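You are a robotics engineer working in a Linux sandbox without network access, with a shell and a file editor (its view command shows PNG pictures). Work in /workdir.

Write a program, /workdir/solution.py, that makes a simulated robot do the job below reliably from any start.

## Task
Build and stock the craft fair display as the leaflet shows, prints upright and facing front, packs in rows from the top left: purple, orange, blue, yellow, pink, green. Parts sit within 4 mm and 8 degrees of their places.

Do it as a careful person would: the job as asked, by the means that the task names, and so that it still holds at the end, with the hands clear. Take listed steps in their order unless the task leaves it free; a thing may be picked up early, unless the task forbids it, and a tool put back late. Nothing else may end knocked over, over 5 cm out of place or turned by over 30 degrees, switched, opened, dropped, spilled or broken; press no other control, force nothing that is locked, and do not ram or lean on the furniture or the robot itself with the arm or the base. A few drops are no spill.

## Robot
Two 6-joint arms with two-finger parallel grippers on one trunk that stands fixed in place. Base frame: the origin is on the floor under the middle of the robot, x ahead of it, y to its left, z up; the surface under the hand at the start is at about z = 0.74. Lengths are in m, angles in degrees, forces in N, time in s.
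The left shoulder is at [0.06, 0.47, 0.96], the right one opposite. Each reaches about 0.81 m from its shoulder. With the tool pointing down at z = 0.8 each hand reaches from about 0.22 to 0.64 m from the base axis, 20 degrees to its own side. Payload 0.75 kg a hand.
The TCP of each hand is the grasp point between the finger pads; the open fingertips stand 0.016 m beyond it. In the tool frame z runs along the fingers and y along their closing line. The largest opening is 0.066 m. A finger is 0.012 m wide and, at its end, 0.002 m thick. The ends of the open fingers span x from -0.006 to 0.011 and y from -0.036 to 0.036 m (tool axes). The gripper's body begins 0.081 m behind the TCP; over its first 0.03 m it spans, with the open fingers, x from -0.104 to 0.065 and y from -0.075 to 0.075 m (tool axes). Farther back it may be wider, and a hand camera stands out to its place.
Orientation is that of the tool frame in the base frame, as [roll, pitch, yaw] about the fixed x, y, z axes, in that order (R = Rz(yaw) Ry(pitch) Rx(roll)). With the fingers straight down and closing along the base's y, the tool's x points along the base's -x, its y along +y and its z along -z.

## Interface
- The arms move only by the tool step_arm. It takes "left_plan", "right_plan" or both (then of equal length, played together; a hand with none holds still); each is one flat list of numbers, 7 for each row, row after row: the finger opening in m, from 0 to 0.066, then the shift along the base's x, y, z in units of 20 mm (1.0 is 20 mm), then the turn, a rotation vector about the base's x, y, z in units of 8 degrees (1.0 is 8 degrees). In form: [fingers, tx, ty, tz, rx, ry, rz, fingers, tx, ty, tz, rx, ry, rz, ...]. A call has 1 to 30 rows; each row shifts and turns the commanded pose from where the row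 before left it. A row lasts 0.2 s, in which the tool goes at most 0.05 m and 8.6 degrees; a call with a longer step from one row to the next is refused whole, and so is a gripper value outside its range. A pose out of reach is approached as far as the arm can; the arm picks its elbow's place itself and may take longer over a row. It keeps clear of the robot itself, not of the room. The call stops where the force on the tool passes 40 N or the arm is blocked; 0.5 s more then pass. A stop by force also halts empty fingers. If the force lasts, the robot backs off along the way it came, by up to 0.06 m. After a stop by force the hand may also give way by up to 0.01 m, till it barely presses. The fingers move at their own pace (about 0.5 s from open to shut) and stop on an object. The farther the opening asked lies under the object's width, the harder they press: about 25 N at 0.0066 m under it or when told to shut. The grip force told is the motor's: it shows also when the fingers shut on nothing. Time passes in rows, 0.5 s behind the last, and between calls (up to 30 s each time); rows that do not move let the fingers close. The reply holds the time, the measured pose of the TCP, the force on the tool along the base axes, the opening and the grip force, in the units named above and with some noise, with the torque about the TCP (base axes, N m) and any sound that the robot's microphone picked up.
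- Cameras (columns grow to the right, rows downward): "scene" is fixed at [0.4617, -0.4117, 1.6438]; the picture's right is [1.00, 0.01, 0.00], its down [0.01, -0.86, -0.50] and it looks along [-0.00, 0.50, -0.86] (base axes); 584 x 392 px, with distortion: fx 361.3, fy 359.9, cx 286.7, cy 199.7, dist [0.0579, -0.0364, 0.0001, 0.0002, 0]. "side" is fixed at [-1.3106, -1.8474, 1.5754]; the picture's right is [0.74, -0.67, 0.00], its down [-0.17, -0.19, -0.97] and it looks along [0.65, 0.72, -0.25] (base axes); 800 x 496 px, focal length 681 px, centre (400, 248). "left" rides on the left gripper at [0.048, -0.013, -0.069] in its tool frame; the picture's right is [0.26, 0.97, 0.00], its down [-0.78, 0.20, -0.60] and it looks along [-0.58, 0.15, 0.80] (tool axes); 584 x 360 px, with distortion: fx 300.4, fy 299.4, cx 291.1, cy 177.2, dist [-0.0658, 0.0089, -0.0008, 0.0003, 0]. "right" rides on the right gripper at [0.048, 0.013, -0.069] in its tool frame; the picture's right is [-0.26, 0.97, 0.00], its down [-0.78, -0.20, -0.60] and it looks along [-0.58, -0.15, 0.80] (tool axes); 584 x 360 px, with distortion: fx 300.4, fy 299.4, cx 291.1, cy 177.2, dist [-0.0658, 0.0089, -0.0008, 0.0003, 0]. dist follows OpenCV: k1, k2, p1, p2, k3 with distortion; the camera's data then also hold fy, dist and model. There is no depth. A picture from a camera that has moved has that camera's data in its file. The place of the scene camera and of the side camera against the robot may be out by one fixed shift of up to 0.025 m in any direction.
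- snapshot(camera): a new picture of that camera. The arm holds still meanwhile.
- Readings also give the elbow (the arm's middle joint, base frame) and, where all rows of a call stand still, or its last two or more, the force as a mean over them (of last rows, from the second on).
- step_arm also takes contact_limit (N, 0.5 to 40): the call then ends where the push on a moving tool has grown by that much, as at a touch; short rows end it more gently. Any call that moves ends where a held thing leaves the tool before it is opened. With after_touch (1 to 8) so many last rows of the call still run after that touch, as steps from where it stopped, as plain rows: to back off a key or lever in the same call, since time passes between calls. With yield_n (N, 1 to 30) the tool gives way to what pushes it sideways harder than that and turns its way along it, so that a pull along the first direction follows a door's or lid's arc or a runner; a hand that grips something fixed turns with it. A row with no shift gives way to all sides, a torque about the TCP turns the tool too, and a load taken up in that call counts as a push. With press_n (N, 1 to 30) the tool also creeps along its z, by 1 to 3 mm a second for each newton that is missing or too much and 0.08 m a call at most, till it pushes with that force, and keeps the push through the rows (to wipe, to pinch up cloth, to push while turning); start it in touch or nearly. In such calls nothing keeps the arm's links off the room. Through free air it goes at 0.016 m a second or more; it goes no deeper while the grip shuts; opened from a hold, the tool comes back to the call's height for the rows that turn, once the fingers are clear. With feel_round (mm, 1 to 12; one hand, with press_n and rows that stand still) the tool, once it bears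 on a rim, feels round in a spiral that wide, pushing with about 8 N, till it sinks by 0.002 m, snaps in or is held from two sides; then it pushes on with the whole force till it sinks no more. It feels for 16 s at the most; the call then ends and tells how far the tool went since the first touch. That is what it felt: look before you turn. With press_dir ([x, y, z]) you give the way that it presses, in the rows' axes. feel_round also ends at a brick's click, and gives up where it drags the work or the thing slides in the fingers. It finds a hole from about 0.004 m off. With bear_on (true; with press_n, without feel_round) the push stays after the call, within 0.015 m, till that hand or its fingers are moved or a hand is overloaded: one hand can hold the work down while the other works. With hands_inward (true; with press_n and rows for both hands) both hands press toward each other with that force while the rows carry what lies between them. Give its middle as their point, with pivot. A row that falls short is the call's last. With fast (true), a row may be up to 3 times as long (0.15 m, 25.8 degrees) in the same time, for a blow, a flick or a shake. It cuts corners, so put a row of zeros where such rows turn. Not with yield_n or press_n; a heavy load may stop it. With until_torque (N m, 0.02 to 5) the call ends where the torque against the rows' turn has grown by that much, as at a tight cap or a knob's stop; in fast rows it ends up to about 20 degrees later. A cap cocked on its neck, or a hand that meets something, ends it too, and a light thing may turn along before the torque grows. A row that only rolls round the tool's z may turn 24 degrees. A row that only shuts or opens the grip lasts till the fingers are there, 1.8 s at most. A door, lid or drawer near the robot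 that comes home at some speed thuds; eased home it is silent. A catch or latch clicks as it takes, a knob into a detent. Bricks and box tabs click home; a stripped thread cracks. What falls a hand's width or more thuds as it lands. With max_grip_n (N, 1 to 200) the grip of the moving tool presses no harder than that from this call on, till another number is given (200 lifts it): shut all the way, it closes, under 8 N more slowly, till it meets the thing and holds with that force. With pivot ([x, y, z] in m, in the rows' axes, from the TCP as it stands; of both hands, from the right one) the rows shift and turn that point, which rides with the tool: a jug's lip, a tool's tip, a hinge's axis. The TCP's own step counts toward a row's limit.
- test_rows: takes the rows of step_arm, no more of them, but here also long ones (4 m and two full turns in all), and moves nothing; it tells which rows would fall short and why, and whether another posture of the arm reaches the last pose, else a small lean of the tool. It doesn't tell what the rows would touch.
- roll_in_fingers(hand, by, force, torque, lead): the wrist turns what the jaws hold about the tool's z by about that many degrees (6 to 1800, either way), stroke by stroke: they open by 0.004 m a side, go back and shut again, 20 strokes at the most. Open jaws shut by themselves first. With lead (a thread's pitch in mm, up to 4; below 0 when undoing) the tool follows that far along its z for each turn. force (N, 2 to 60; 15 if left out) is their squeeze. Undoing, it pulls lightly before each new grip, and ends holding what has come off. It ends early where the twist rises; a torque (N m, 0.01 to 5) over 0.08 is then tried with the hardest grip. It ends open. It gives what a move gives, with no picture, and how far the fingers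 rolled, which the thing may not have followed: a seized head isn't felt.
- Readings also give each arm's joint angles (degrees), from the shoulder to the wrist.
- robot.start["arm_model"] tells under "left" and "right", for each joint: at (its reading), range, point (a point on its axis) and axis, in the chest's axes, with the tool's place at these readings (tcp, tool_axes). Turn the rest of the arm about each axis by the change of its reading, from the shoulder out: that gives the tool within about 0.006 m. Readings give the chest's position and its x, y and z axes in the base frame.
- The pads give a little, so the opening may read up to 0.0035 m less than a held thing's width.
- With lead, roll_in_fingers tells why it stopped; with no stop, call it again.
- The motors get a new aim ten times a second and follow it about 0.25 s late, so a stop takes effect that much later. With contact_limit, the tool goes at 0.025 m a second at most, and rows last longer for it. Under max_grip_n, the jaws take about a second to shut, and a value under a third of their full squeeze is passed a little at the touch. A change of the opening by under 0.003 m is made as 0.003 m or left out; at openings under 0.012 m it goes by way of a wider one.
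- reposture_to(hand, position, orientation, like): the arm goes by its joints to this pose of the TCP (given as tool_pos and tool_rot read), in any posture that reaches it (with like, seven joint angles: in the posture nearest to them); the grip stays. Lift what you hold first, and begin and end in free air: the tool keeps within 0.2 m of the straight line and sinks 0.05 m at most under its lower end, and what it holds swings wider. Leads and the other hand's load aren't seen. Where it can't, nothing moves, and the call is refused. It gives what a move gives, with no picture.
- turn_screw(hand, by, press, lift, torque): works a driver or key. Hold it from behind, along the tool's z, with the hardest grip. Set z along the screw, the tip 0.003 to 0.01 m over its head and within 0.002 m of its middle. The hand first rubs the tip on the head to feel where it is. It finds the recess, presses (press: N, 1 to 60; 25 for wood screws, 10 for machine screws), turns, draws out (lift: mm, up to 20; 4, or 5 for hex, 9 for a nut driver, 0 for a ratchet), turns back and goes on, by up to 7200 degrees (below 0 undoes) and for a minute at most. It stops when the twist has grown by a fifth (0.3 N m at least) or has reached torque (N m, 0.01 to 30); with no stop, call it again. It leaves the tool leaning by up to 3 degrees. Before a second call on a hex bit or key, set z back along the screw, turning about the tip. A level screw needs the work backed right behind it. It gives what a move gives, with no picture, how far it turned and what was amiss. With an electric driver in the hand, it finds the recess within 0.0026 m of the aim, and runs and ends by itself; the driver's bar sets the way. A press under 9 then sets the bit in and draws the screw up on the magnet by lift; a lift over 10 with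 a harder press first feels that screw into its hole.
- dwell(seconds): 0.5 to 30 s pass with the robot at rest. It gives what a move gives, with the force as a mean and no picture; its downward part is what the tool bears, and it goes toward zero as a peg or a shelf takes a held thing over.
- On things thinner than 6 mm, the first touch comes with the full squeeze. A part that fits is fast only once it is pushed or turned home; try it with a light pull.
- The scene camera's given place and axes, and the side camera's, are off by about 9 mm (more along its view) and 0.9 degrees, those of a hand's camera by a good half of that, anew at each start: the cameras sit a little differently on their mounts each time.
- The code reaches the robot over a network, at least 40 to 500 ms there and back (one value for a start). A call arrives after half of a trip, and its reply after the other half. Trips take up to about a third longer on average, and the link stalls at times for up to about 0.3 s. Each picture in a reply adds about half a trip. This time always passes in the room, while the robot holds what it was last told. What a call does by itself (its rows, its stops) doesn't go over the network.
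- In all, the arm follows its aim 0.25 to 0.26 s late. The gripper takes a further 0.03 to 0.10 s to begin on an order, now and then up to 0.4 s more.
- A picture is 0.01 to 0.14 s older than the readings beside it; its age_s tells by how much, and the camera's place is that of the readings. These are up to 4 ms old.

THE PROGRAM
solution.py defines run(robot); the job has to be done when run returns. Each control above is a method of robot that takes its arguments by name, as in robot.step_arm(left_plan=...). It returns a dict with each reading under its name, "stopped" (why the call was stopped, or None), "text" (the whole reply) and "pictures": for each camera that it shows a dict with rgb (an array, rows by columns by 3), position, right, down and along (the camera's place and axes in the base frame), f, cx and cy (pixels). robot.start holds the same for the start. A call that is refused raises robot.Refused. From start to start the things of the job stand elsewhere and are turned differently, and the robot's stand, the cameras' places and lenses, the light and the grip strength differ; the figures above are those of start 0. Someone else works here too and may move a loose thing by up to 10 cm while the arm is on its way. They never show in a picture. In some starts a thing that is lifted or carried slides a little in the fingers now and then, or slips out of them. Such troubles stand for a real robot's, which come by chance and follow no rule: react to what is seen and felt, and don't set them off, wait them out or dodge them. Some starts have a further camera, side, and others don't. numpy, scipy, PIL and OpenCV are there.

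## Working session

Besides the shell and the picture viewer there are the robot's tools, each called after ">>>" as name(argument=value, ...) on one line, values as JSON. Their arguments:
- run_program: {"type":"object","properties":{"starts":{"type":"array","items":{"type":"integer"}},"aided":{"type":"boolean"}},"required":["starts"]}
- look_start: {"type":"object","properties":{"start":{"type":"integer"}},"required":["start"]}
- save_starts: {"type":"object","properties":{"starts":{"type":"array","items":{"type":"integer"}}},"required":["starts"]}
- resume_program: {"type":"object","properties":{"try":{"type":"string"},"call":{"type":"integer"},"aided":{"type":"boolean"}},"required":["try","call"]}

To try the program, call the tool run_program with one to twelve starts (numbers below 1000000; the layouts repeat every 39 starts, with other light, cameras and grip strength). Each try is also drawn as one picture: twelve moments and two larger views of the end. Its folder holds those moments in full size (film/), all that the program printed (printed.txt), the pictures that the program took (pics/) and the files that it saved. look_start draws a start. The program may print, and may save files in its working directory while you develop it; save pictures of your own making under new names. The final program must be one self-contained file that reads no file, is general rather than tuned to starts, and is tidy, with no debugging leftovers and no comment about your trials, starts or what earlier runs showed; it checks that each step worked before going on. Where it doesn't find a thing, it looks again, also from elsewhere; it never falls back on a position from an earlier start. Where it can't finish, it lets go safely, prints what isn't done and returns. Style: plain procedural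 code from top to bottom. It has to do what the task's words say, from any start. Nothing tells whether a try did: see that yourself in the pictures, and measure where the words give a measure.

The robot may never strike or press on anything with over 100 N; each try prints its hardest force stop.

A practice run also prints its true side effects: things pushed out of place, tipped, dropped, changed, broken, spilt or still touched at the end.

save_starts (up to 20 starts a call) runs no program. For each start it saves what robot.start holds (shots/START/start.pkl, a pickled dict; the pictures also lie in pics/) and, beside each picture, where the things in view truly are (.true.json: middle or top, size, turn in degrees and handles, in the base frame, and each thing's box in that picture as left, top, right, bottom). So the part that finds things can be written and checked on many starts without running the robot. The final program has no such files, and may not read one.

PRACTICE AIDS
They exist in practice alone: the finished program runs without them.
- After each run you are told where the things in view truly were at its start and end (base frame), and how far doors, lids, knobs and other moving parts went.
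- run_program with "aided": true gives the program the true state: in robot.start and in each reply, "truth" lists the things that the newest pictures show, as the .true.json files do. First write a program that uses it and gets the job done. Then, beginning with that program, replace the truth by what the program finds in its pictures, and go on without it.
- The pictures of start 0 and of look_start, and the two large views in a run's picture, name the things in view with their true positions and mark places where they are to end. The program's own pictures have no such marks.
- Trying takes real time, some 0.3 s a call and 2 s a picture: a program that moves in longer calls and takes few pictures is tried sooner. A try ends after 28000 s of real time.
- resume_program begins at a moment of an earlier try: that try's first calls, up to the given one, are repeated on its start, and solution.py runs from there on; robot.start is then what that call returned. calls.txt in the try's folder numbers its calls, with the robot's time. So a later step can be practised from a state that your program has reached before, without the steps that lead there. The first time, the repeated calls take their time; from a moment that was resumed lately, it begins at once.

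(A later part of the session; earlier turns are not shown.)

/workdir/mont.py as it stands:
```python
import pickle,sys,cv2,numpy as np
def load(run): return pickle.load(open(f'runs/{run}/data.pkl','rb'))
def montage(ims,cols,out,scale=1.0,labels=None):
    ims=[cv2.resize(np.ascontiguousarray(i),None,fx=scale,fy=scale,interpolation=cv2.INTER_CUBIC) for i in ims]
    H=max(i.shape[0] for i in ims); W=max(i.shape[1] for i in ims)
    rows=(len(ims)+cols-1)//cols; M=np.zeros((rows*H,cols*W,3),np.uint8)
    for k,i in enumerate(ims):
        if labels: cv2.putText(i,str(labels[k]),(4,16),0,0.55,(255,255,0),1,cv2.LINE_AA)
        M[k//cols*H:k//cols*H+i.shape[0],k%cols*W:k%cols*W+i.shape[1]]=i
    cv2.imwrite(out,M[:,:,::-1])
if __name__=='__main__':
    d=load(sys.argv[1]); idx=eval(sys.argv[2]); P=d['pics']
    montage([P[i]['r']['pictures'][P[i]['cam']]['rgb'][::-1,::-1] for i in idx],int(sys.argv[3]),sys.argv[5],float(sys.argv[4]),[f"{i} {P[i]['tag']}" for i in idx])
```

```bash
cd /workdir && cat src/10_geo.py src/20_shape.py src/50_arm.py tail.py
```

```text
import itertools
from functools import lru_cache
from types import SimpleNamespace as Bag

import cv2
import numpy as np
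from scipy.optimize import least_squares, linear_sum_assignment
from scipy.spatial import ConvexHull
from scipy.spatial.transform import Rotation


# ---------------------------------------------------------------- rigid motions (mm, 4x4)

X, Y, Z = np.eye(3)


def length(v):
    return np.linalg.norm(v, axis=-1)


def unit(v):
    v = np.asarray(v, float)
    return v / (length(v)[..., None] + 1e-12)


def turn(axis, degrees):
    return Rotation.from_rotvec(np.multiply.outer(degrees, axis), degrees=True).as_matrix()


def spin(axis, degrees):
    i, j, a = (axis + 1) % 3, (axis + 2) % 3, np.radians(degrees)
    T = np.tile(np.eye(4), np.shape(a) + (1, 1))
    T[..., i, i] = T[..., j, j] = np.cos(a)
    T[..., j, i], T[..., i, j] = np.sin(a), -np.sin(a)
    return T


def frame(p=(0, 0, 0), R=np.eye(3)):
    T = np.tile(np.eye(4), np.broadcast_shapes(np.shape(p)[:-1], np.shape(R)[:-2]) + (1, 1))
    T[..., :3, 3], T[..., :3, :3] = p, R
    return T


def inv(T):
    R = np.swapaxes(T[..., :3, :3], -1, -2)
    return frame(-(R @ T[..., :3, 3:])[..., 0], R)


def put(T, points):
    """Points carried by a frame, or by each of several frames."""
    origin = T[..., :3, 3] if np.ndim(points) == 1 or T.ndim == 2 else T[..., None, :3, 3]
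    return np.asarray(points, float) @ np.swapaxes(T[..., :3, :3], -1, -2) + origin


def from_six(v):
    """A shift in mm and a rotation vector in degrees, as a frame."""
    v = np.asarray(v, float)
    return frame(v[..., :3], Rotation.from_rotvec(v[..., 3:], degrees=True).as_matrix())


def to_six(T):
    return np.concatenate([T[..., :3, 3], Rotation.from_matrix(T[..., :3, :3]).as_rotvec(degrees=True)], -1)


def raised(T, height):
    return frame(Z * height) @ T


def drawn_back(T, distance):
    return T @ frame(-Z * distance)


def gap(A, B):
    """Distance and angle between two frames."""
    v = to_six(inv(A) @ B)
    return length(v[..., :3]), length(v[..., 3:])


def carry_over(T):
    """The matrix that gives a small motion of a frame as the motion of the frame T that rides on it."""
    R = T[:3, :3].T
    return np.block([[R, np.radians(R @ np.cross(np.eye(3), T[:3, 3]).T)], [0 * R, R]])


# ---------------------------------------------------------------- shapes: convex solids and edges

SPACING = 1.5
DARK, MIXED, LIGHT = -1, 0, 1


def around(middle, half):
    return middle - half, middle + half


def corners(x, y, z):
    return np.array(list(itertools.product(x, y, z)), float)


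def edge(a, b, n1, n2, dark=(0, 0, 0), lift=(0, 0, 0), rule=0, runs_on=0):
    """An edge between two faces. dark points to its darker side, if known; lift leads out of the solid.
    rule 0: seen with either face; 1: with the first; 2: with the first while the second is turned away;
    3: with just one of them, as the outline of a round thing is; 4: a printed line, seen unless the view grazes it.
    runs_on: how far a curve goes on beyond its ends."""
    return np.r_[a, b, unit(n1), unit(n2), dark, lift, rule, runs_on].astype(float)


def prism_edges(profile, axis, lo, hi):
    """Edges of a counter-clockwise profile drawn out along an axis; the profile uses the two other axes."""
    u, v = [np.eye(3)[i] for i in range(3) if i != axis]
    w = np.eye(3)[axis]
    points = [a * u + b * v for a, b in profile]
    normals = []
    for a, b in zip(points, points[1:] + points[:1]):
        normals.append(unit(((b - a) @ v) * u - ((b - a) @ u) * v))
    out = []
    for i, (a, b) in enumerate(zip(points, points[1:] + points[:1])):
        out.append(edge(a + lo * w, b + lo * w, normals[i], -w))
        out.append(edge(a + hi * w, b + hi * w, normals[i], w))
        if normals[i] @ normals[i - 1] < 0.5:
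            out.append(edge(a + lo * w, a + hi * w, normals[i], normals[i - 1]))
    return out


def box_edges(x, y, z):
    return prism_edges([(x[0], y[0]), (x[1], y[0]), (x[1], y[1]), (x[0], y[1])], 2, *z)


def slot_edges(x, y, top, chamfer):
    """The rim of a chamfered slot in a level face."""
    out = []
    ring = np.array([(x[0], y[0], top), (x[1], y[0], top), (x[1], y[1], top), (x[0], y[1], top)], float)
    for a, b in zip(ring, np.roll(ring, -1, 0)):
        inward = np.cross(Z, unit(b - a))
        slope = inward + Z
        out.append(edge(a - chamfer * Z, b - chamfer * Z, slope, inward, inward, chamfer * Z, rule=1))
        out.append(edge(a - chamfer * inward, b - chamfer * inward, Z, slope, inward, rule=2))
    return out


def circle(radius, z=0, count=24):
    return turn(Z, (np.arange(count) + 0.5) * 360 / count)[:, :, 0] * radius + z * Z


def round_edges(rings):
    """The outline of a round thing that is given as a row of rings of points."""
    rings = np.array(rings)
    a, b, c, d = rings[:-1], np.roll(rings[:-1], -1, 1), np.roll(rings[1:], -1, 1), rings[1:]
    faces = np.cross(c - a, d - b)
    rows = [(a, d, faces, np.roll(faces, 1, 1)), (a[1:], b[1:], faces[1:], faces[:-1])]
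    return [edge(*e, rule=3, runs_on=9) for row in rows for e in np.concatenate(row, -1).reshape(-1, 4, 3)]


def print_edges(x, outline, runs_on):
    """The outline of a patch on a front face at x: in y and z, counter-clockwise round a light one."""
    points = np.c_[np.full(len(outline), x), outline[:, :2]]
    return [edge(a, b, -X, -X, np.cross(unit(b - a), X), rule=4, runs_on=runs_on) for a, b in zip(points, np.roll(points, -1, 0))]


def make_shape(solids, edges, tone):
    """solids: the corner points of each convex piece."""
    hulls = [np.unique(ConvexHull(s).equations.round(5), axis=0) for s in solids]
    planes = np.tile([0, 0, 1, -1e6], (len(hulls), max(map(len, hulls)), 1)).astype(np.float32)
    for row, hull in zip(planes, hulls):
        row[:len(hull)] = hull
    edges = np.array(edges).reshape(-1, 20)
    size = length(edges[:, 3:6] - edges[:, :3])
    count = np.maximum(1, np.round(size / SPACING)).astype(int)
    index = np.repeat(np.arange(len(edges)), count)
    share = (np.arange(len(index)) - np.repeat(np.cumsum(count) - count, count) + 0.5) / count[index]
    e = edges[index]
    points = np.vstack(solids)
    centre = (points.min(0) + points.max(0)) / 2
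    return Bag(solids=solids, planes=planes, tone=tone, centre=centre, half=points.max(0) - centre,
               radius=length(points - centre).max(),
               p=e[:, :3] + share[:, None] * (e[:, 3:6] - e[:, :3]), along=unit(e[:, 3:6] - e[:, :3]),
               end=np.minimum(share, 1 - share) * size[index] + e[:, 19], n1=e[:, 6:9], n2=e[:, 9:12],
               dark=e[:, 12:15], lift=e[:, 15:18] + 0.25 * unit(e[:, 6:9] + e[:, 9:12]), rule=e[:, 18])


def block(x, y, z, tone, more=()):
    return make_shape([corners(x, y, z)], box_edges(x, y, z) + list(more), tone)


def ray_hits(shape, origin, rays):
    """For each ray origin + t * ray, the t at which it enters the shape (inf if it misses)."""
    out = np.full(len(rays), np.inf)
    to = shape.centre - origin
    ahead = np.maximum(unit(rays) @ to, 0)
    near = np.flatnonzero(to @ to - ahead ** 2 < shape.radius ** 2)
    if len(near):
        normals = shape.planes[..., :3]
        rate = (normals.reshape(-1, 3) @ rays[near].T.astype(np.float32)).reshape(*normals.shape[:2], -1)
        rate[np.abs(rate) < 1e-7] = 1e-7
        t = -(normals @ origin + shape.planes[..., 3]).astype(np.float32)[..., None] / rate
        enter = np.where(rate < 0, t, -np.inf).max(1)
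        leave = np.where(rate > 0, t, np.inf).min(1)
        out[near] = np.where((enter < leave) & (enter > 0), enter, np.inf).min(0)
    return out


def distance_to(shape, points):
    """Signed distance of points from a shape; near its corners it comes out a little short."""
    heights = shape.planes[..., :3].reshape(-1, 3) @ points.reshape(-1, 3).T.astype(np.float32)
    heights = heights.reshape(*shape.planes.shape[:2], -1) + shape.planes[..., 3:]
    return heights.max(1).min(0).reshape(points.shape[:-1])


def box_distance(shape, points):
    return length(np.maximum(np.abs(points - shape.centre) - shape.half, 0))


def skin(solids, spacing):
    """Points all over the solids, those on corners and edges preferred."""
    rims, faces = [], []
    for solid in solids:
        for triangle in solid[ConvexHull(solid).simplices]:
            n = int(1.5 * length(triangle - np.roll(triangle, 1, 0)).max() / spacing) + 1
            i, j = np.triu_indices(n + 1)
            weights = np.c_[i, j - i, n - j] / n
            rims.append(weights[weights.min(1) == 0] @ triangle)
            faces.append(weights @ triangle)
    points = np.vstack(list(solids) + rims + faces)
    first = np.unique(np.round(points / spacing), axis=0, return_index=True)[1]
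    return points[np.union1d(first, np.arange(sum(map(len, solids))))]


def make_cloud(points):
    """Points in small bundles, so that most of them need not be looked at singly."""
    groups = [points]
    while len(groups[0]) > 24:
        groups = [half for g in groups for half in np.array_split(g[np.argsort(g[:, np.ptp(g, axis=0).argmax()])], 2)]
    bundles = np.array([np.resize(g, (max(map(len, groups)), 3)) for g in groups])
    centres, centre = (bundles.min(1) + bundles.max(1)) / 2, (points.min(0) + points.max(0)) / 2
    return Bag(bundles=bundles, centres=centres, radii=length(bundles - centres[:, None]).max(1),
               centre=centre, radius=length(points - centre).max())


def close_in(room, cloud, frames, obstacles):
    """Lower room to the distance from the obstacles of the cloud, set at each of the frames."""
    middles = put(frames, cloud.centre)
    for shape, T in obstacles:
        to_shape = inv(T)
        rows = np.flatnonzero((box_distance(shape, put(to_shape, middles)) - cloud.radius < room) & (room > 0))
        if not len(rows):
            continue
        F = to_shape @ frames[rows]
        centres = put(F, cloud.centres)
        i, k = np.nonzero(box_distance(shape, centres) - cloud.radii < room[rows, None])
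        if not len(i):
            continue
        rough = distance_to(shape, centres[i, k])
        np.minimum.at(room, rows[i], rough + cloud.radii[k])
        near = (rough - cloud.radii[k] < room[rows[i]]) & (room[rows[i]] > 0)
        if near.any():
            i, k = i[near], k[near]
            np.minimum.at(room, rows[i], distance_to(shape, put(F[i], cloud.bundles[k])).min(1))


# ---------------------------------------------------------------- the arms: kinematics and their errors
# q is always as the motors read it. The pictures tell where the shoulder stands on the board,
# and how the true joints and the true tool differ from the readings.

SHOULDER, ELBOW, FOREARM, WRIST_TO_TCP = np.array([60, -470, 960]), np.array([59.5, 0, 300]), 300, 199.8
JOINTS = [(2, 0 * Z), (1, 0 * Z), (1, ELBOW), (2, FOREARM * Z), (1, 0 * Z), (2, 0 * Z)]
LOW, HIGH = np.array([-170, -95, 22, -165, 13, -168]), np.array([170, 66, 165, 165, 120, 168])
MOUNTS = {'left': [47.82, -12.71, -69.54, -31.16, -23.97, 72.44], 'right': [47.92, 12.8, -69.62, -25.68, -33.36, 100.79]}
ERROR_SIZES = np.r_[18, 18, 5, 0.15, 0.15, 1.5, spread(1.2, 0.25), 1.5, 1, 1, 3, 2.5, 3, 0.01, 0.3, 0.3, 1, 1, 0.01]
UNMODELLED = np.diag(np.square(spread(0.35, 0.08)))


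def links(side, q):
    """The frames of the six joints and of the tool, from the shoulder."""
    frames = [np.eye(4)]
    for j, (axis, step) in enumerate(JOINTS):
        frames.append(frames[-1] @ frame(step) @ spin(axis, q[..., j] * (side if axis == 2 else 1)))
    return frames[1:] + [frames[-1] @ frame(WRIST_TO_TCP * Z)]


def solve_joints(side, T):
    """Joints that bring the tool to T, from the shoulder; beyond its reach the arm is stretched."""
    wrist = T[..., :3, 3] - WRIST_TO_TCP * T[..., :3, 2]
    upper, crook = length(ELBOW), np.arctan2(ELBOW[0], ELBOW[2])
    bend = np.arccos(np.clip((length(wrist) ** 2 - upper ** 2 - FOREARM ** 2) / (2 * upper * FOREARM), -1, 1))
    lift = (np.arctan2(length(wrist[..., :2]), wrist[..., 2]) - crook
            - np.arctan2(FOREARM * np.sin(bend), upper + FOREARM * np.cos(bend)))
    q1, q2, q3 = np.degrees([np.arctan2(wrist[..., 1], wrist[..., 0]), lift, bend + crook])
    M = spin(1, -q2 - q3) @ spin(2, -q1) @ T
    q4, q5, q6 = np.degrees([np.arctan2(M[..., 1, 2], M[..., 0, 2]), np.arccos(np.clip(M[..., 2, 2], -1, 1)),
                             np.arctan2(M[..., 2, 1], -M[..., 2, 0])])
    return np.stack([side * q1, q2, q3, side * q4, q5, side * q6], -1)


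def leverage(side, q):
    """The lever of the hand's weight about each joint, in half metres."""
    frames = links(side, q)
    weight = put(frames[-1], -100 * Z)
    return np.stack([np.cross(F[..., :3, axis], F[..., :3, 3] - weight)[..., 2] * (side if axis == 2 else 1)
                     for F, (axis, _) in zip(frames, JOINTS)], -1) / 500


def error_model(arm, errors):
    """The errors are those of the shoulder's place, of the tool, of the joints' zeros, and the joints' sag."""
    return dict(side=arm.side, errors=errors, base=arm.first_base @ from_six(errors[:6]), tip=from_six(errors[6:12]),
                rest=np.zeros(6))


def joint_errors(arm, q):
    return arm.errors[12:18] + arm.errors[18:] * leverage(arm.side, q) + arm.rest


def arm_frames(arm, q):
    """Where the upper arm, the forearm and the tool truly are on the board."""
    frames = links(arm.side, q + joint_errors(arm, q))
    return arm.base @ frames[1], arm.base @ frames[2], arm.base @ frames[-1] @ arm.tip


def tool_at(arm, q):
    return arm_frames(arm, q)[2]


def joints_for(arm, T):
    q = solve_joints(arm.side, inv(arm.base) @ T @ inv(arm.tip))
    return q - joint_errors(arm, q - arm.errors[12:18])


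def take_pose(arm, T):
    """Take in a reading of the tool's pose in the robot's frame."""
    q = solve_joints(arm.side, inv(arm.shoulder) @ T)
    arm.q, arm.rest = q, arm.rest * np.exp(-length(q - arm.q) / 40)
    arm.node.T = tool_at(arm, q)


def place_arm(arm, base):
    """Begin to learn the arm's errors afresh, from a rough place of its shoulder."""
    arm.first_base, arm.fixes, arm.cov = base, [], np.diag(ERROR_SIZES ** 2)
    vars(arm).update(error_model(arm, np.zeros(24)))
    arm.node.T = tool_at(arm, arm.q)


def doubt_tool(arm):
    tools = np.array([tool_at(Bag(**error_model(arm, arm.errors + step)), arm.q) for step in 0.01 * np.eye(25, 24)])
    J = to_six(inv(tools[24]) @ tools[:24]).T * 100
    arm.node.T0, arm.node.cov = arm.node.T, J @ arm.cov @ J.T + UNMODELLED


def learn_errors(arm):
    """Keep what a fit has found out about the tool's pose, and fit the arm's errors to all such findings."""
    n, prior = arm.node, np.linalg.inv(arm.node.cov)
    found = np.linalg.inv(np.linalg.inv(n.post) - 0.999 * prior)
    arm.fixes.append((arm.q, inv(n.T), found @ prior @ to_six(inv(n.T) @ n.T0),
                      np.linalg.inv(np.linalg.cholesky(found + UNMODELLED))))
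    q, back, shift, weight = map(np.array, zip(*(arm.fixes[:8] + arm.fixes[8:][-60:])))

    def misfit(errors):
        miss = np.einsum('kij,kj->ki', weight, to_six(back @ tool_at(Bag(**error_model(arm, errors)), q)) + shift)
        return np.r_[(miss / (1 + length(miss)[:, None] ** 2 / 25) ** 0.25).ravel(), errors / ERROR_SIZES]

    result = least_squares(misfit, arm.errors, x_scale=ERROR_SIZES, ftol=1e-2, max_nfev=20)
    vars(arm).update(error_model(arm, result.x), cov=np.linalg.inv(result.jac.T @ result.jac))
    arm.rest = joints_for(arm, n.T) - arm.q


def read_tool(reply, name):
    R = Rotation.from_euler('xyz', reply[name + '_tool_rot'], degrees=True).as_matrix()
    return frame(np.array(reply[name + '_tool_pos']) * 1000, R)


def nearest_turn(columns):
    U, _, V = np.linalg.svd(np.column_stack(columns))
    return U @ V


def read_camera(picture):
    return frame(np.array(picture['position']) * 1000, nearest_turn([picture[k] for k in ('right', 'down', 'along')]))


def make_arm(start, name, side):
    shoulder, model = frame(SHOULDER * [1, side, 1]), start['arm_model'][name]
    tool = frame(np.array(model['tcp']) * 1000 + SHOULDER[2] * Z, nearest_turn(model['tool_axes']))
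    q = solve_joints(side, inv(shoulder) @ tool)
    arm = Bag(name=name, side=side, shoulder=shoulder, node=node(tool), q=q, plan=[q], rows=[], part=None, grip_width=None,
              aim=tool, aim_known=False, bias=np.zeros(6), heading=np.zeros(6), opening=WIDE_OPEN,
              width=start[name + '_width'] * 1000, reading=tool, stated_mounts=[],
              mount=node(from_six(MOUNTS[name]), [3.5, 3.5, 7, 0.4, 0.4, 0.4]))
    place_arm(arm, shoulder)
    return arm


# ---------------------------------------------------------------- moving
# Rows are queued for each arm and then played together. A joint stays short of its aim by a slack that
# depends on the way it last went, by a droop under the hand's weight, and by a bias that is learned
# from each stop in free air.

SLACK, LOADED_SLACK = np.array([0.13, 0.2, 0.35, 0.12, 0.22, 0.15]), np.array([0, 0.65, 0, 0, 0, 0])
DROOP = np.array([0, -1.25, -0.55, -0.5, -0.6, 0])


def aim_for(arm, q):
    lever = leverage(arm.side, q)
    lead = arm.bias + DROOP * lever + (SLACK + LOADED_SLACK * np.abs(lever)) * arm.heading
    return arm.shoulder @ links(arm.side, q + lead)[-1]


def add_rows(arm, path):
    for k, q in enumerate(path):
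        ahead = path[min(k + 1, len(path) - 1)] - arm.plan[-1]
        arm.heading = np.where(np.abs(ahead) > 0.2 * SLACK + 0.1 * LOADED_SLACK, np.sign(ahead), arm.heading)
        aim = aim_for(arm, q)
        shift, swing = aim[:3, 3] - arm.aim[:3, 3], to_six(aim @ inv(arm.aim))[3:]
        n = int(max(length(shift) / 49, length(swing) / 8.5)) + 1
        arm.rows += [[arm.opening / 1000, *(shift / 20 / n), *(swing / 8 / n)]] * n
        arm.plan += [q] * n
        arm.aim = aim


def pause(arm, rows):
    arm.rows += [[arm.opening / 1000, 0, 0, 0, 0, 0, 0]] * rows
    arm.plan += arm.plan[-1:] * rows


def set_opening(arm, opening, rows=0):
    arm.opening = opening
    pause(arm, rows)


def glide(arm, T, step=12):
    """Queue a straight move of the tool, in rows of about step mm."""
    start = tool_at(arm, arm.plan[-1])
    move = to_six(inv(start) @ T)
    n = int(max(length(move[:3]) / step, length(move[3:]) / 4)) + 1
    path = joints_for(arm, start @ from_six(np.outer(np.arange(1, n + 1) / n, move)))
    add_rows(arm, np.clip(path, LOW - [4, 4, 5, 5, 8, 5], HIGH + [4, 3, 5, 5, 4, 5]))


def play(world, touching=()):
    """Run the queued rows. The arms in touching may bear on something. Gives the reason of a stop, or None."""
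    moving = [arm for arm in world.arms if arm.rows]
    count, stopped = max([len(arm.rows) + 1 for arm in moving], default=0), None
    for arm in moving:
        pause(arm, count - len(arm.rows))
    for first in range(0, count, 30):
        reply = world.robot.step_arm(**{arm.name + '_plan': [float(v) for row in arm.rows[first:first + 30] for v in row]
                                        for arm in moving})
        for arm in world.arms:
            arm.reading, arm.width = read_tool(reply, arm.name), reply[arm.name + '_width'] * 1000
            take_pose(arm, arm.reading)
        stopped = reply['stopped'] or ('out of reach' if 'out of reach' in reply['text'] else None)
        if stopped:
            break
    for arm in world.arms:
        free = arm.rows and all(arm is not other for other in touching)
        if (arm.rows and stopped) or (free and not arm.aim_known):
            arm.heading = arm.heading * (not stopped)
            arm.aim, arm.aim_known = aim_for(arm, arm.q), not stopped
        elif free:
            arm.bias = np.clip(arm.bias + 0.7 * (arm.plan[-1] - arm.q), -6, 6)
        arm.plan, arm.rows = [arm.q], []
    return stopped


def line_up(world, arm, T, points, axes, allowed, tries=4):
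    """Correct the tool till the points that ride on it are, along the axes, within allowed of where T has them."""
    for k in range(tries + 1):
        miss = (np.abs((put(arm.node.T, points) - put(T, points)) @ axes) / allowed).max()
        if miss < 1 + 0.25 * k or k == tries:
            return miss
        glide(arm, T, 6)
        play(world)



# ================================================================ DEV TAIL
import pickle, time, os, traceback, re
np.set_printoptions(precision=2, suppress=True, linewidth=200)
DEV = Bag(f=None, clock=0, n=0, pics=[], calls=[], world=None, truth=None, t0=time.time(), looks=[], depth=0)
def log(*a):
    print('%6.1f' % DEV.clock, *a, file=DEV.f, flush=True)
class Spy:
    def __init__(s, r): s.r, s.start, s.Refused = r, r.start, r.Refused
    def __getattr__(s, name):
        def call(**kw):
            t = time.time(); rep = getattr(s.r, name)(**kw); DEV.n += 1
            DEV.clock = rep.get('clock', DEV.clock); DEV.last = rep
            if 'truth' in rep: DEV.truth = rep['truth']
            DEV.calls.append((name, kw, {k: v for k, v in rep.items() if k != 'pictures'}, time.time() - t))
            if rep.get('stopped'): log('  STOPPED', rep['stopped'], rep['text'][:300])
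            for line in rep['text'].split('\n'):
                if not re.match(r'(clock|left_|right_|chest|left joints|right joints|stops so far|taken|stopped)', line): log('  TEXT', line[:200])
            return rep
        return call
def draw(view, scale=1.5):
    im = cv2.resize(np.clip(view.rgb, 0, 255).astype(np.uint8), None, fx=scale, fy=scale, interpolation=cv2.INTER_CUBIC)
    s = edge_samples(view, [k for k, it in enumerate(view.items) if len(it.shape.p)], 4)
    if len(s.p):
        wh, we = edge_candidates(view, s, 3, 2); ok = (we * np.exp(-.5 * (wh / .5) ** 2)).sum(1) > .1
        for p, o in zip(s.pixel, ok):
            x, y = ((p + .5) * scale - .5); cv2.circle(im, (int(x * 16), int(y * 16)), 14, (0, 255, 0) if o else (255, 0, 0), -1, cv2.LINE_AA, 4)
    return np.ascontiguousarray(im[::-1, ::-1])
def snapshot_state(world):
    return dict(arms=[{k: (v if k not in ('part',) else (v and v.name)) for k, v in vars(a).items() if k not in ('rows', 'stated_mounts')} for a in world.arms],
                parts=[dict(name=p.name, sort=p.sort, state=p.state, colour=p.colour, ways=p.ways, seen=p.seen, home=p.home and Bag(goal=p.home.goal, state=p.home.state, rests_on=[]), chain=p.chain, node=p.node) for p in world.parts])
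_hand_view = hand_view
def hand_view(world, arm):
    v = _hand_view(world, arm); DEV.pics.append((DEV.n, arm.name, v.rgb.astype(np.uint8), v.lens, arm.q.copy(), arm.width)); return v
_look = look
def look(world, arms, parts=(), tries=30, **kw):
    before = pickle.dumps(snapshot_state(world)); old = [pose_of(p) for p in parts]; tools = [a.node.T for a in arms]; t = time.process_time()
    m = _look(world, arms, parts, tries, **kw); t = time.process_time() - t
    DEV.looks.append(dict(n=DEV.n, arms=[a.name for a in arms], parts=[p.name for p in parts], before=before, after=pickle.dumps(snapshot_state(world)), pics=list(range(len(DEV.pics) - len(arms), len(DEV.pics))), truth=DEV.truth))
    out = ['  look#%d n%d' % (len(DEV.looks) - 1, DEV.n), '%.1fs' % t, 'known %.2f/%d' % share_found(m, known_names(world) - {p.name for p in parts})]
    for a, T in zip(arms, tools): out += [a.name[0], to_six(inv(T) @ a.node.T).round(1)]
    log(*out)
    for p in on_table(world):
        if refutes(m, p): log('       REFUTED', p.name, p.state, '%.2f/%d' % share_found(m, [p.name]))
    for p, T in zip(parts, old):
        log('      ', p.name, p.state, '%.2f/%d' % share_found(m, [p.name]), 'at', to_six(pose_of(p)).round(1), 'moved', to_six(inv(T) @ pose_of(p)).round(1), *(['slip', to_six(p.node.T).round(1)] if p.state == 'held' else []), *([p.ways.round()] if p.kind.lookalikes and p is parts[0] else []))
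    return m
_play = play
def play(world, touching=()):
    want = {a.name: (a.plan[-1], len(a.rows)) for a in world.arms if a.rows}
    r = _play(world, touching)
    for a in world.arms:
        if a.name in want:
            q, n = want[a.name]; T = tool_at(a, q)
            log('    play n%d' % DEV.n, a.name[0], n, 'at', a.node.T[:3, 3].round(1), 'miss', (a.node.T - T)[:3, 3].round(1), 'dq', (a.q - q).round(2), 'w %.1f' % a.width, 'F', np.array(DEV.last[a.name + '_ft_force']))
    return r
def gs(g): T = g.T[0]; return 'lean%d sink%d w%d p%s a%s c%s' % (to_six(g.lean)[4], g.sink, g.width[0], put(T, PAD).round().astype(int), T[:3, 2].round(2), T[:3, 0].round(2))
def traced(name, describe):
    f = globals()[name]
    def g(*a, **kw):
        log(name.upper(), describe(*a, **kw), 'real %.0f' % (time.time() - DEV.t0))
        try: return f(*a, **kw)
        except Setback as e: log('SETBACK in', name, e); raise
    globals()[name] = g
traced('do_job', lambda w, js, j: j.name)
traced('pick_up', lambda w, p: '%s %s cost %.1f %s' % (p.part.name, p.arm.name, p.cost, gs(p.grip)))
traced('hand_over', lambda w, p: '%s at %s' % (gs(p.taken), to_six(p.meeting).round()))
traced('put_in', lambda w, a, j, way: '%s %s to %s' % (a.name, gs(held_grip(a)), j.goal[:3, 3].round()))
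traced('put_back', lambda w, js: '')
traced('get_clear', lambda w: '')
_find_route = find_route
def find_route(arm, goal, obstacles):
    r = _find_route(arm, goal, obstacles)
    if r[1] > 0: log('  SHORT', arm.name, '%.1f' % r[1])
    return r
_take_stock = take_stock
def take_stock(world, jobs, views=None):
    log('TAKE_STOCK'); t = time.process_time(); _take_stock(world, jobs, views)
    log('  stock %.0fs' % (time.process_time() - t), [(p.name, p.state, p.colour) for p in world.parts if p.state == 'missing' or (p.sort == 'pack' and DEV.n < 60)])
    for p in world.parts:
        if p.state == 'loose' or (p.state == 'placed' and not p.job): log('       ', p.name, p.state, pose_of(p)[:3, 3].round(1), Rotation.from_matrix(pose_of(p)[:3, :3]).as_euler('yxz', degrees=True).round(1))
_make_world = make_world
def make_world(robot):
    DEV.world = _make_world(robot); return DEV.world
_make_jobs = make_jobs
def make_jobs():
    DEV.jobs = _make_jobs()[:JOB_LIMIT]; return DEV.jobs
_run = run
def run(robot):
    DEV.f = open('log.txt', 'w'); DEV.truth0 = DEV.truth = robot.start.get('truth'); DEV.t0 = time.time()
    try: _run(Spy(robot))
    except Exception: print(traceback.format_exc()[-1200:]); log(traceback.format_exc())
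    for a in DEV.world.arms: log(a.name, 'errors', a.errors[6:], 'mount', to_six(inv(a.mount.T0) @ a.mount.T), 'board', to_six(a.shoulder @ inv(a.base)))
    pics = [(n, name, cv2.imencode('.png', rgb)[1], lens, q, w) for n, name, rgb, lens, q, w in DEV.pics]
    pickle.dump(dict(pics=pics, calls=DEV.calls, looks=DEV.looks, truth0=DEV.truth0), open('data.pkl', 'wb'))
    print('sim %.0f s, real %.0f s, cpu %.0f s, from %s, calls %d, done %d' % (DEV.clock, time.time() - DEV.t0, time.process_time(), time.strftime('%H:%M:%S', time.gmtime(DEV.t0)), DEV.n, sum(bool(j.part) for j in DEV.jobs)))
```

```bash
cd /workdir && for r in runs/017*; do echo "== $r: $(tail -3 $r/printed.txt | tr '\n' '|' | cut -c1-260)"; grep -E "SETBACK|STOPPED" $r/log.txt | cut -c1-150; done; cat rl.py; cat dev.py | head -60
```

```text
== runs/017_start12: The display is built and stocked.|sim 751 s, real 1408 s, cpu 121 s, from 02:05:04, calls 371, done 14|
== runs/017_start20: sign: the sign is not seen where it was|The display is built and stocked.|sim 868 s, real 1697 s, cpu 168 s, from 02:03:26, calls 433, done 14|
 166.6   STOPPED stopped in row 21 (left hand): the held thing left the tool; the commanded pose is now the measured one clock: 166.6
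 166.6 SETBACK in put_in the shelf 1 has slipped out
 166.6 SETBACK in do_job the shelf 1 has slipped out
 191.4 SETBACK in pick_up the shelf 2 is not seen where it was
 191.4 SETBACK in do_job the shelf 2 is not seen where it was
 250.9 SETBACK in pick_up the shelf 2 needs another grip
 250.9 SETBACK in do_job the shelf 2 needs another grip
 394.1 SETBACK in pick_up the sign is not seen where it was
 394.1 SETBACK in do_job the sign is not seen where it was
== runs/017_start24: Not done: bottom shelf|sim 914 s, real 1686 s, cpu 129 s, from 02:03:34, calls 391, done 14|
== runs/017_start25: The display is built and stocked.|sim 633 s, real 1210 s, cpu 116 s, from 02:05:01, calls 363, done 14|
== runs/017_start29: right side: the side 1 does not sit right|The display is built and stocked.|sim 761 s, real 1463 s, cpu 140 s, from 02:04:16, calls 382, done 14|
 155.1 SETBACK in put_in the side 1 does not sit right
 155.1 SETBACK in do_job the side 1 does not sit right
== runs/017_start34: sign: the sign is not seen in the hand|The display is built and stocked.|sim 864 s, real 1748 s, cpu 144 s, from 02:03:33, calls 434, done 14|
 353.9 SETBACK in put_in the shelf 3 does not go in
 353.9 SETBACK in do_job the shelf 3 does not go in
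 418.5 SETBACK in hand_over the sign is not seen in the hand
 418.5 SETBACK in do_job the sign is not seen in the hand
== runs/017_start36: The display is built and stocked.|sim 657 s, real 1283 s, cpu 119 s, from 02:04:21, calls 353, done 14|
== runs/017_start60: tester spray: the part is not found|Not done: tester spray, price tag|sim 1244 s, real 2206 s, cpu 463 s, from 02:04:59, calls 515, done 12|
 713.5 SETBACK in do_job the part is not found
 787.3 SETBACK in do_job the part is not found
 862.6 SETBACK in do_job the part is not found
 954.4 SETBACK in do_job the part is not found
1022.4 SETBACK in do_job the part is not found
1091.6 SETBACK in do_job the part is not found
1154.7 SETBACK in do_job the part is not found
== runs/017_start62: The display is built and stocked.|sim 691 s, real 1360 s, cpu 123 s, from 02:04:20, calls 382, done 14|
== runs/017_start66: The display is built and stocked.|sim 743 s, real 1407 s, cpu 115 s, from 02:03:34, calls 363, done 14|
== runs/017_start72: bottom shelf: something has been moved|The display is built and stocked.|sim 760 s, real 1441 s, cpu 151 s, from 02:05:05, calls 397, done 14|
 210.2 SETBACK in pick_up something has been moved
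 210.2 SETBACK in do_job something has been moved
== runs/017_start77: left side: the side 2 has slipped out|The display is built and stocked.|sim 702 s, real 1383 s, cpu 142 s, from 02:04:20, calls 389, done 14|
  64.6   STOPPED stopped in row 16 (right hand): the held thing left the tool; the commanded pose is now the measured one clock: 64.6
  64.6 SETBACK in hand_over the side 2 has slipped out
  64.6 SETBACK in do_job the side 2 has slipped out
# helpers for logged runs
exec(open('/workdir/dev.py').read()); exec(src('10','20','30','40','50','60','70','8','90'))
import os
if os.path.exists('/tmp/kinds.pkl') and os.path.getmtime('/tmp/kinds.pkl')>os.path.getmtime('/workdir/src/30_kit.py'): K=pickle.load(open('/tmp/kinds.pkl','rb'))
else: K=part_kinds(); pickle.dump(K,open('/tmp/kinds.pkl','wb'))
part_kinds=lambda:K
ST=pickle.load(open('/workdir/shots/0/start.pkl','rb'))
def run_dir(r): return sorted(glob.glob(f'/workdir/runs/{r}*'))[0]
def data(r): return pickle.load(open(run_dir(r)+'/data.pkl','rb'))
def world_at(d,k,when='after'):
    s=pickle.loads(d['looks'][k][when]); w=make_world(Bag(start=ST))
    for p,sp in zip(w.parts,s['parts']): vars(p).update(sp)
    for a,sa in zip(w.arms,s['arms']): vars(a).update(sa); a.part=next((p for p in w.parts if p.name==sa['part']),None)
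    return w
def pic_view(d,i,w):
    n,name,png,lens,q,width=d['pics'][i]; arm=w.arms[name=='right']
    v=Bag(rgb=cv2.imdecode(png,cv2.IMREAD_COLOR).astype(np.float32),lens=lens,chain=[arm.node,arm.mount],arm=arm,q=q,width=width); v.items=table_items(w)+arm_items(w,arm); return v
def look_views(d,k,when='after'):
    w=world_at(d,k,when); return w,[pic_view(d,i,w) for i in d['looks'][k]['pics']]
if __name__=='__main__' and sys.argv[0].endswith('rl.py'):
    d=data(sys.argv[1]); ims=[];lab=[]
    for k in eval(sys.argv[2]):
        w,vs=look_views(d,k,sys.argv[5] if len(sys.argv)>5 else 'after')
        for v in vs: ims.append(draw(v,float(sys.argv[4]) if len(sys.argv)>4 else 1.3)); lab.append(f'{k} {v.arm.name}')
    montage(ims,int(sys.argv[3]),'/workdir/v/m.png',1,lab)
import pickle,json,time,glob,sys
import numpy as np
np.set_printoptions(precision=2,suppress=True,linewidth=200)
def src(*names):
    return ''.join(open(f).read() for n in names for f in sorted(glob.glob(f'/workdir/src/{n}*.py')))
from mont import montage,load
def draw(view,scale=2,names=None,crop=None,flip=True):
    im=cv2.resize(np.clip(view.rgb,0,255).astype(np.uint8),None,fx=scale,fy=scale,interpolation=cv2.INTER_CUBIC)
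    ch=[k for k,it in enumerate(view.items) if len(it.shape.p) and (names is None or it.name in names)]
    s=edge_samples(view,ch,3)
    if len(s.p):
        wh,we=edge_candidates(view,s,3,2); ok=(we*np.exp(-.5*(wh/.5)**2)).sum(1)>.1
        for p,o in zip(s.pixel,ok):
            x,y=((p+.5)*scale-.5); cv2.circle(im,(int(x*16),int(y*16)),14,(0,255,0) if o else (255,0,0),-1,cv2.LINE_AA,4)
    if flip: im=im[::-1,::-1]
    if crop: im=im[int(crop[1]*scale):int(crop[3]*scale),int(crop[0]*scale):int(crop[2]*scale)]
    return np.ascontiguousarray(im)
def camT(p): 
    U,_,V=np.linalg.svd(np.c_[p['right'],p['down'],p['along']]); return frame(np.array(p['position'])*1000,U@V)
def rectify(view,origin,u,v,w,h,res):
    a,b=np.meshgrid(np.arange(w*res)/res,np.arange(h*res)/res)
    P=np.array(origin)+a[...,None]*np.array(u)+b[...,None]*np.array(v)
    pc=put(inv(chain_frame(view.chain)),P); px=project(view,pc).astype(np.float32)
    im=cv2.remap(view.rgb,px[...,0],px[...,1],cv2.INTER_CUBIC); im[pc[...,2]<10]=0
    return np.clip(im,0,255).astype(np.uint8)
def ticks(im,u0,du,v0,dv,res,stepmm=10):
    im=np.ascontiguousarray(im);H,W=im.shape[:2]
    for k in range(-1000,1000,stepmm):
        x=(k-u0)/du*res
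        if 0<=x<W: 
            cv2.putText(im,str(k),(int(x)+2,12),0,.38,(255,255,0),1)
            for j in range(-1000,1000,stepmm):
                y=(j-v0)/dv*res
                if 0<=y<H: cv2.drawMarker(im,(int(round(x)),int(round(y))),(0,255,255),cv2.MARKER_CROSS,5,1)
        y=(k-v0)/dv*res
        if 0<=y<H: cv2.putText(im,str(k),(2,int(y)-2),0,.38,(255,255,0),1)
    return im
```

```bash
cd /workdir && awk '$1>=140 && $1<=180' runs/017_start29/log.txt | grep -v "play n" | cut -c1-220; echo; awk '$1>=310 && $1<=440' runs/017_start34/log.txt | grep -v "play n" | cut -c1-200
```

```text
 141.5   look#15 n60 0.5s known 0.89/608 l [ 0.2 -0.5 -0.2  0.1  0.  -0. ] r [-0.2 -0.1  0.1 -0.  -0.1  0. ]
 141.5        side 1 held 0.86/275 at [ -0.4 -83.6  42.8   0.1  -0.3  -0.2] moved [ 0.5  0.1  0.1  0.1 -0.1 -0. ] slip [-0.4  0.   1.  -0.1  0.2  0.1]
 149.0   look#16 n66 0.7s known 0.90/717 l [-0.1  0.6  0.1  0.  -0.   0. ] r [ 4.9 -2.   4.2  0.2  0.4  0.2]
 149.0        side 1 held 0.77/191 at [  1.  -85.4   8.6  -1.3  -0.5   0. ] moved [ 0.  -3.1 -0.6 -1.1  0.5 -0.8] slip [-5.3  0.2 -2.3  1.1  0.3 -0.4]
 155.1   look#17 n71 1.2s known 0.90/844 l [ 0.3 -0.1  0.1 -0.   0.   0. ] r [-0.2 -0.4  0.   0.  -0.1  0. ]
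 155.1        side 1 placed 0.66/177 at [  0.4 -84.9   7.2   0.   -0.1   0.4] moved [-1.4 -0.1 -0.8 -0.   0.5 -0. ]
 155.1 SETBACK in put_in the side 1 does not sit right
 155.1 SETBACK in do_job the side 1 does not sit right
 155.1 GET_CLEAR  real 372
 155.1 TAKE_STOCK
 167.6   look#18 n74 0.2s known 0.93/377 l [ 0.5 -0.2  0.  -0.   0.1 -0. ]
 167.6   look#19 n75 0.1s known 0.90/643 r [-0.   0.5 -0.5 -0.   0.1 -0.1]
 176.6   look#20 n78 0.2s known 0.91/392 l [ 0.2 -0.5  0.3  0.1  0.1 -0.1]
 176.6   look#21 n79 0.2s known 0.84/410 r [-0.5  0.4 -0.3 -0.1 -0.  -0.1]
 176.6   stock 4s []
 176.6         side 1 placed [  0.4 -84.9   7.2] [-0.1  0.   0.4]
 176.6         shelf 1 loose [  5.  362.3   0.4] [ -0.3   0.  151.7]
 176.6         shelf 2 loose [-157.1  283.1    0.4] [ -0.2  -0.1 150. ]
 176.6         shelf 3 loose [127.9 142.9  -0. ] [  0.2  -0.1 172.8]
 176.6         spray loose [-167.7 -204.1   -0.1] [-0.3  0.  17.5]
 176.6 DO_JOB right side real 401
 176.6 PICK_UP side 1 left cost 3.1 lean0 sink0 w6 p[10  0 66] a[ 0.71  0.   -0.71] c[0.71 0.   0.71] real 405

 311.1   look#29 n151 2.3s known 0.95/817 r [-0.  -0.7  0.6  0.  -0.  -0. ] l [ 0.8 -0.2 -0.5  0.1  0.1  0.1]
 311.1        shelf 3 held 0.79/291 at [ 27.2   1.8 102.2  -1.5   1.4 179.9] moved [-0.2  0.4  0.7  0.2 -0.  -0. ] slip [-1.6  0.1  1.4  0.9 -1.4  0.3] [   0. -118. -118. -118.]
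 311.1        side 2 placed 0.73/67 at [-0.5 85.6  3.5  1.2  0.5 -0.2] moved [ 0.1  0.1 -0.1 -0.2 -0.1  0. ]
 311.1        side 1 placed 0.91/124 at [  0.5 -84.8   3.2  -0.1  -0.3  -0.2] moved [ 0.3  0.  -0.  -0.2 -0.2 -0. ]
 328.1   look#30 n161 1.5s known 0.91/853 r [ 0.3 -0.6  0.6  0.   0.   0.1] l [ 0.2  0.2 -0.4  0.1  0.1  0.1]
 328.1        shelf 3 held 0.93/293 at [ 27.5  -1.1  78.8  -0.9   0.3 179.9] moved [ 0.2 -0.1  0.6 -0.1 -0.   0.2] slip [-1.6  0.1  1.2  0.9 -1.6  0. ] [   0. -123. -123. -123.]
 328.1        side 2 placed 0.68/41 at [-0.4 85.6  3.8  0.8  0.6 -0.3] moved [ 0.1  0.1  0.3 -0.4  0.1 -0. ]
 328.1        side 1 placed 0.85/127 at [  0.3 -84.8   3.3  -0.2  -0.3  -0.4] moved [-0.1 -0.   0.1 -0.  -0.  -0.2]
 331.8   look#31 n164 3.1s known 0.95/787 r [ 0.5 -0.5  0.4  0.   0.   0. ] l [ 0.3  0.3 -0.5  0.1  0.1  0. ]
 331.8        shelf 3 held 0.72/301 at [  27.2   -2.1   96.8    0.3   -0.3 -179.9] moved [ 0.3  0.1  0.4  0.  -0.   0. ] slip [-1.6  0.1  1.4  0.8 -1.6 -0. ] [   0. -126. -126. -126.]
 331.8        side 2 placed 0.76/59 at [-0.3 85.5  3.7  0.5  0.4 -0.2] moved [ 0.1 -0.1 -0.1 -0.2 -0.2  0. ]
 331.8        side 1 placed 0.88/134 at [  0.2 -84.6   3.4  -0.2  -0.2  -0.2] moved [-0.1  0.2  0.1 -0.   0.1  0.2]
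 349.9   look#32 n174 1.8s known 0.91/848 r [ 0.6 -0.4  0.4  0.1  0.1  0. ] l [ 0.2 -0.  -0.6  0.2  0.1  0.1]
 349.9        shelf 3 held 0.93/290 at [ 27.5   1.8  78.4  -1.5   0.  179.9] moved [-0.1 -0.2  0.8 -0.1  0.2  0.1] slip [-1.6  0.1  1.2  0.9 -1.8 -0.1] [   0. -128. -128. -128.]
 349.9        side 2 placed 0.64/39 at [-0.5 85.7  3.8  1.1  0.4 -0.3] moved [-0.3  0.1  0.   0.6  0.  -0.1]
 349.9        side 1 placed 0.87/126 at [  0.2 -84.5   3.4  -0.1  -0.2  -0.3] moved [ 0.   0.2  0.   0.1  0.  -0.1]
 353.9 SETBACK in put_in the shelf 3 does not go in
 353.9 SETBACK in do_job the shelf 3 does not go in
 353.9 GET_CLEAR  real 771
 356.4 DO_JOB top shelf real 775
 356.4 HAND_OVER lean0 sink0 w20 p[  0 100  15] a[ 0.   -0.71 -0.71] c[ 0.   -0.71  0.71] at [ -69. -110.  170.    9.   -8. -157.] real 775
 366.6   look#33 n180 1.3s known 0.93/1102 r [-0.2 -0.4 -0.2 -0.1 -0.1 -0. ] l [ 0.5 -0.5 -0.2 -0.1  0.2 -0.1]
 366.6        shelf 3 held 0.89/178 at [ -71.7 -106.   168.5    8.5   -7.  -158.1] moved [-0.5  0.3 -1.1 -0.4 -0.2 -0.4] slip [-2.3  0.   2.5  0.5 -2.4  0.2] [   0. -130. -130. -130.]
 377.8 PUT_IN right lean0 sink0 w20 p[  0 100  15] a[ 0.   -0.71 -0.71] c[ 0.   -0.71  0.71] to [28.  0. 69.] real 812
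 381.8   look#34 n188 1.6s known 0.96/713 l [-0.  -0.   0.1  0.  -0.1  0.1] r [-0.   0.4 -0.  -0.1 -0.1 -0.1]
 381.8        shelf 3 held 0.92/313 at [   2.2   -0.7  120.8    1.4   -1.9 -179.3] moved [ 0.2  0.4 -0.6  1.   0.7  0.5] slip [ 1.2 -0.  -0.8 -0.1 -1.  -0.8] [   0. -131. -131. -131.]
 381.8        side 2 placed 0.88/58 at [-0.  85.2  3.4  0.2 -0.1  0.2] moved [ 0.5 -0.5 -0.4 -0.9 -0.5  0.5]
 381.8        side 1 placed 0.96/180 at [ -0.2 -84.7   2.5  -0.9   0.   -0.1] moved [-0.3 -0.3 -0.9 -0.8  0.2  0.2]
 391.9   look#35 n195 1.7s known 0.97/803 l [-0.1 -0.1  0.2  0.  -0.1  0. ] r [-0.5  0.7 -0.1 -0.2 -0.1 -0. ]
 391.9        shelf 3 held 0.93/275 at [  28.7    1.2   69.9    0.9   -0.3 -179.9] moved [-1.1  0.7 -0.5  0.3  0.4 -0.1] slip [ 1.3  0.1 -1.1 -0.3 -1.2 -1. ] [   0. -132. -132. -132.]
 391.9        side 2 placed 0.88/68 at [ 0.4 84.9  3.2 -0.4 -0.3  0. ] moved [ 0.4 -0.3 -0.2 -0.7 -0.2 -0.1]
 391.9        side 1 placed 0.91/191 at [ -0.  -84.6   2.5  -0.1  -0.   -0.1] moved [ 0.1  0.1  0.1  0.9 -0.   0. ]
 398.2   look#36 n199 1.7s known 0.94/886 l [ 0.1 -0.  -0.1  0.  -0.   0. ] r [-0.2  0.3 -0.4 -0.1 -0.1 -0. ]
 398.2        shelf 3 placed 0.93/266 at [28.7  1.  69.3  0.2 -0.7  0.1] moved [-0.1 -0.1 -0.6  0.4 -0.1  0.1] [   0. -132. -132. -132.]
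 398.2        side 2 placed 0.90/68 at [ 0.5 84.9  3.1 -0.5 -0.2 -0. ] moved [ 0.1 -0.  -0.1 -0.1  0.  -0.1]
 398.2        side 1 placed 0.93/166 at [  0.1 -84.6   2.5   0.    0.   -0.1] moved [ 0.1  0.  -0.   0.1  0.   0. ]
 398.2 DO_JOB sign real 857
 398.2 PICK_UP sign left cost 25.8 lean0 sink0 w4 p[ 0  0 40] a[ 0.   -0.26 -0.97] c[ 0.   -0.97  0.26] real 857
 406.0   look#37 n201 0.2s known 0.99/188 l [ 0.4 -0.5  0.2  0.   0.1 -0. ]
 406.0        sign stored 0.98/92 at [ 84.9 310.    2.   -0.7   0.3   0.1] moved [-0.1  0.  -0.  -0.7  0.3  0.1]
 413.8 HAND_OVER lean0 sink0 w4 p[   0 -100   54] a[ 0.    0.97 -0.26] c[0.   0.26 0.97] at [-70.  31. 155.  -9.   6.   3.] real 876
 418.5   look#38 n208 5.6s known 0.95/1220 r [-0.4  0.   0.2 -0.1 -0.1 -0. ] l [ 0.1 -0.2  0.  -0.1  0.1 -0.1]
 418.5        sign held 0.71/7 at [-70.4  33.2 154.1  -9.2   5.8   3.4] moved [ 0.1 -0.2  0.  -0.1  0.1  0.1] slip [-0.2 -0.  -1.6  0.  -0.3 -0. ]
 418.5 SETBACK in hand_over the sign is not seen in the hand
 418.5 SETBACK in do_job the sign is not seen in the hand
 418.5 GET_CLEAR  real 894
 418.5 DO_JOB sign real 894
 418.5 HAND_OVER lean0 sink0 w4 p[   0 -100   54] a[ 0.    0.97 -0.26] c[0.   0.26 0.97] at [-80. -12. 149. -16.   8.   3.] real 894
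 427.3   look#39 n211 0.8s known 0.96/1263 r [-0.5  0.1 -0.4 -0.1 -0.1 -0. ] l [ 0.5 -0.5 -0.2 -0.1  0.1  0.1]
 427.3        sign held 0.95/22 at [-79.4  -9.1 146.5 -14.7   7.7   2.8] moved [ 0.6  2.  -1.   1.  -0.3 -0.3] slip [-2.2  0.1 -0.8  0.3 -1.4  0.3]
 437.8 PUT_IN right lean0 sink0 w4 p[  0 -99  51] a[ 0.    0.97 -0.25] c[0.   0.25 0.97] to [ 60.   0. 128.] real 930
 437.8   SHORT right 7.9
```

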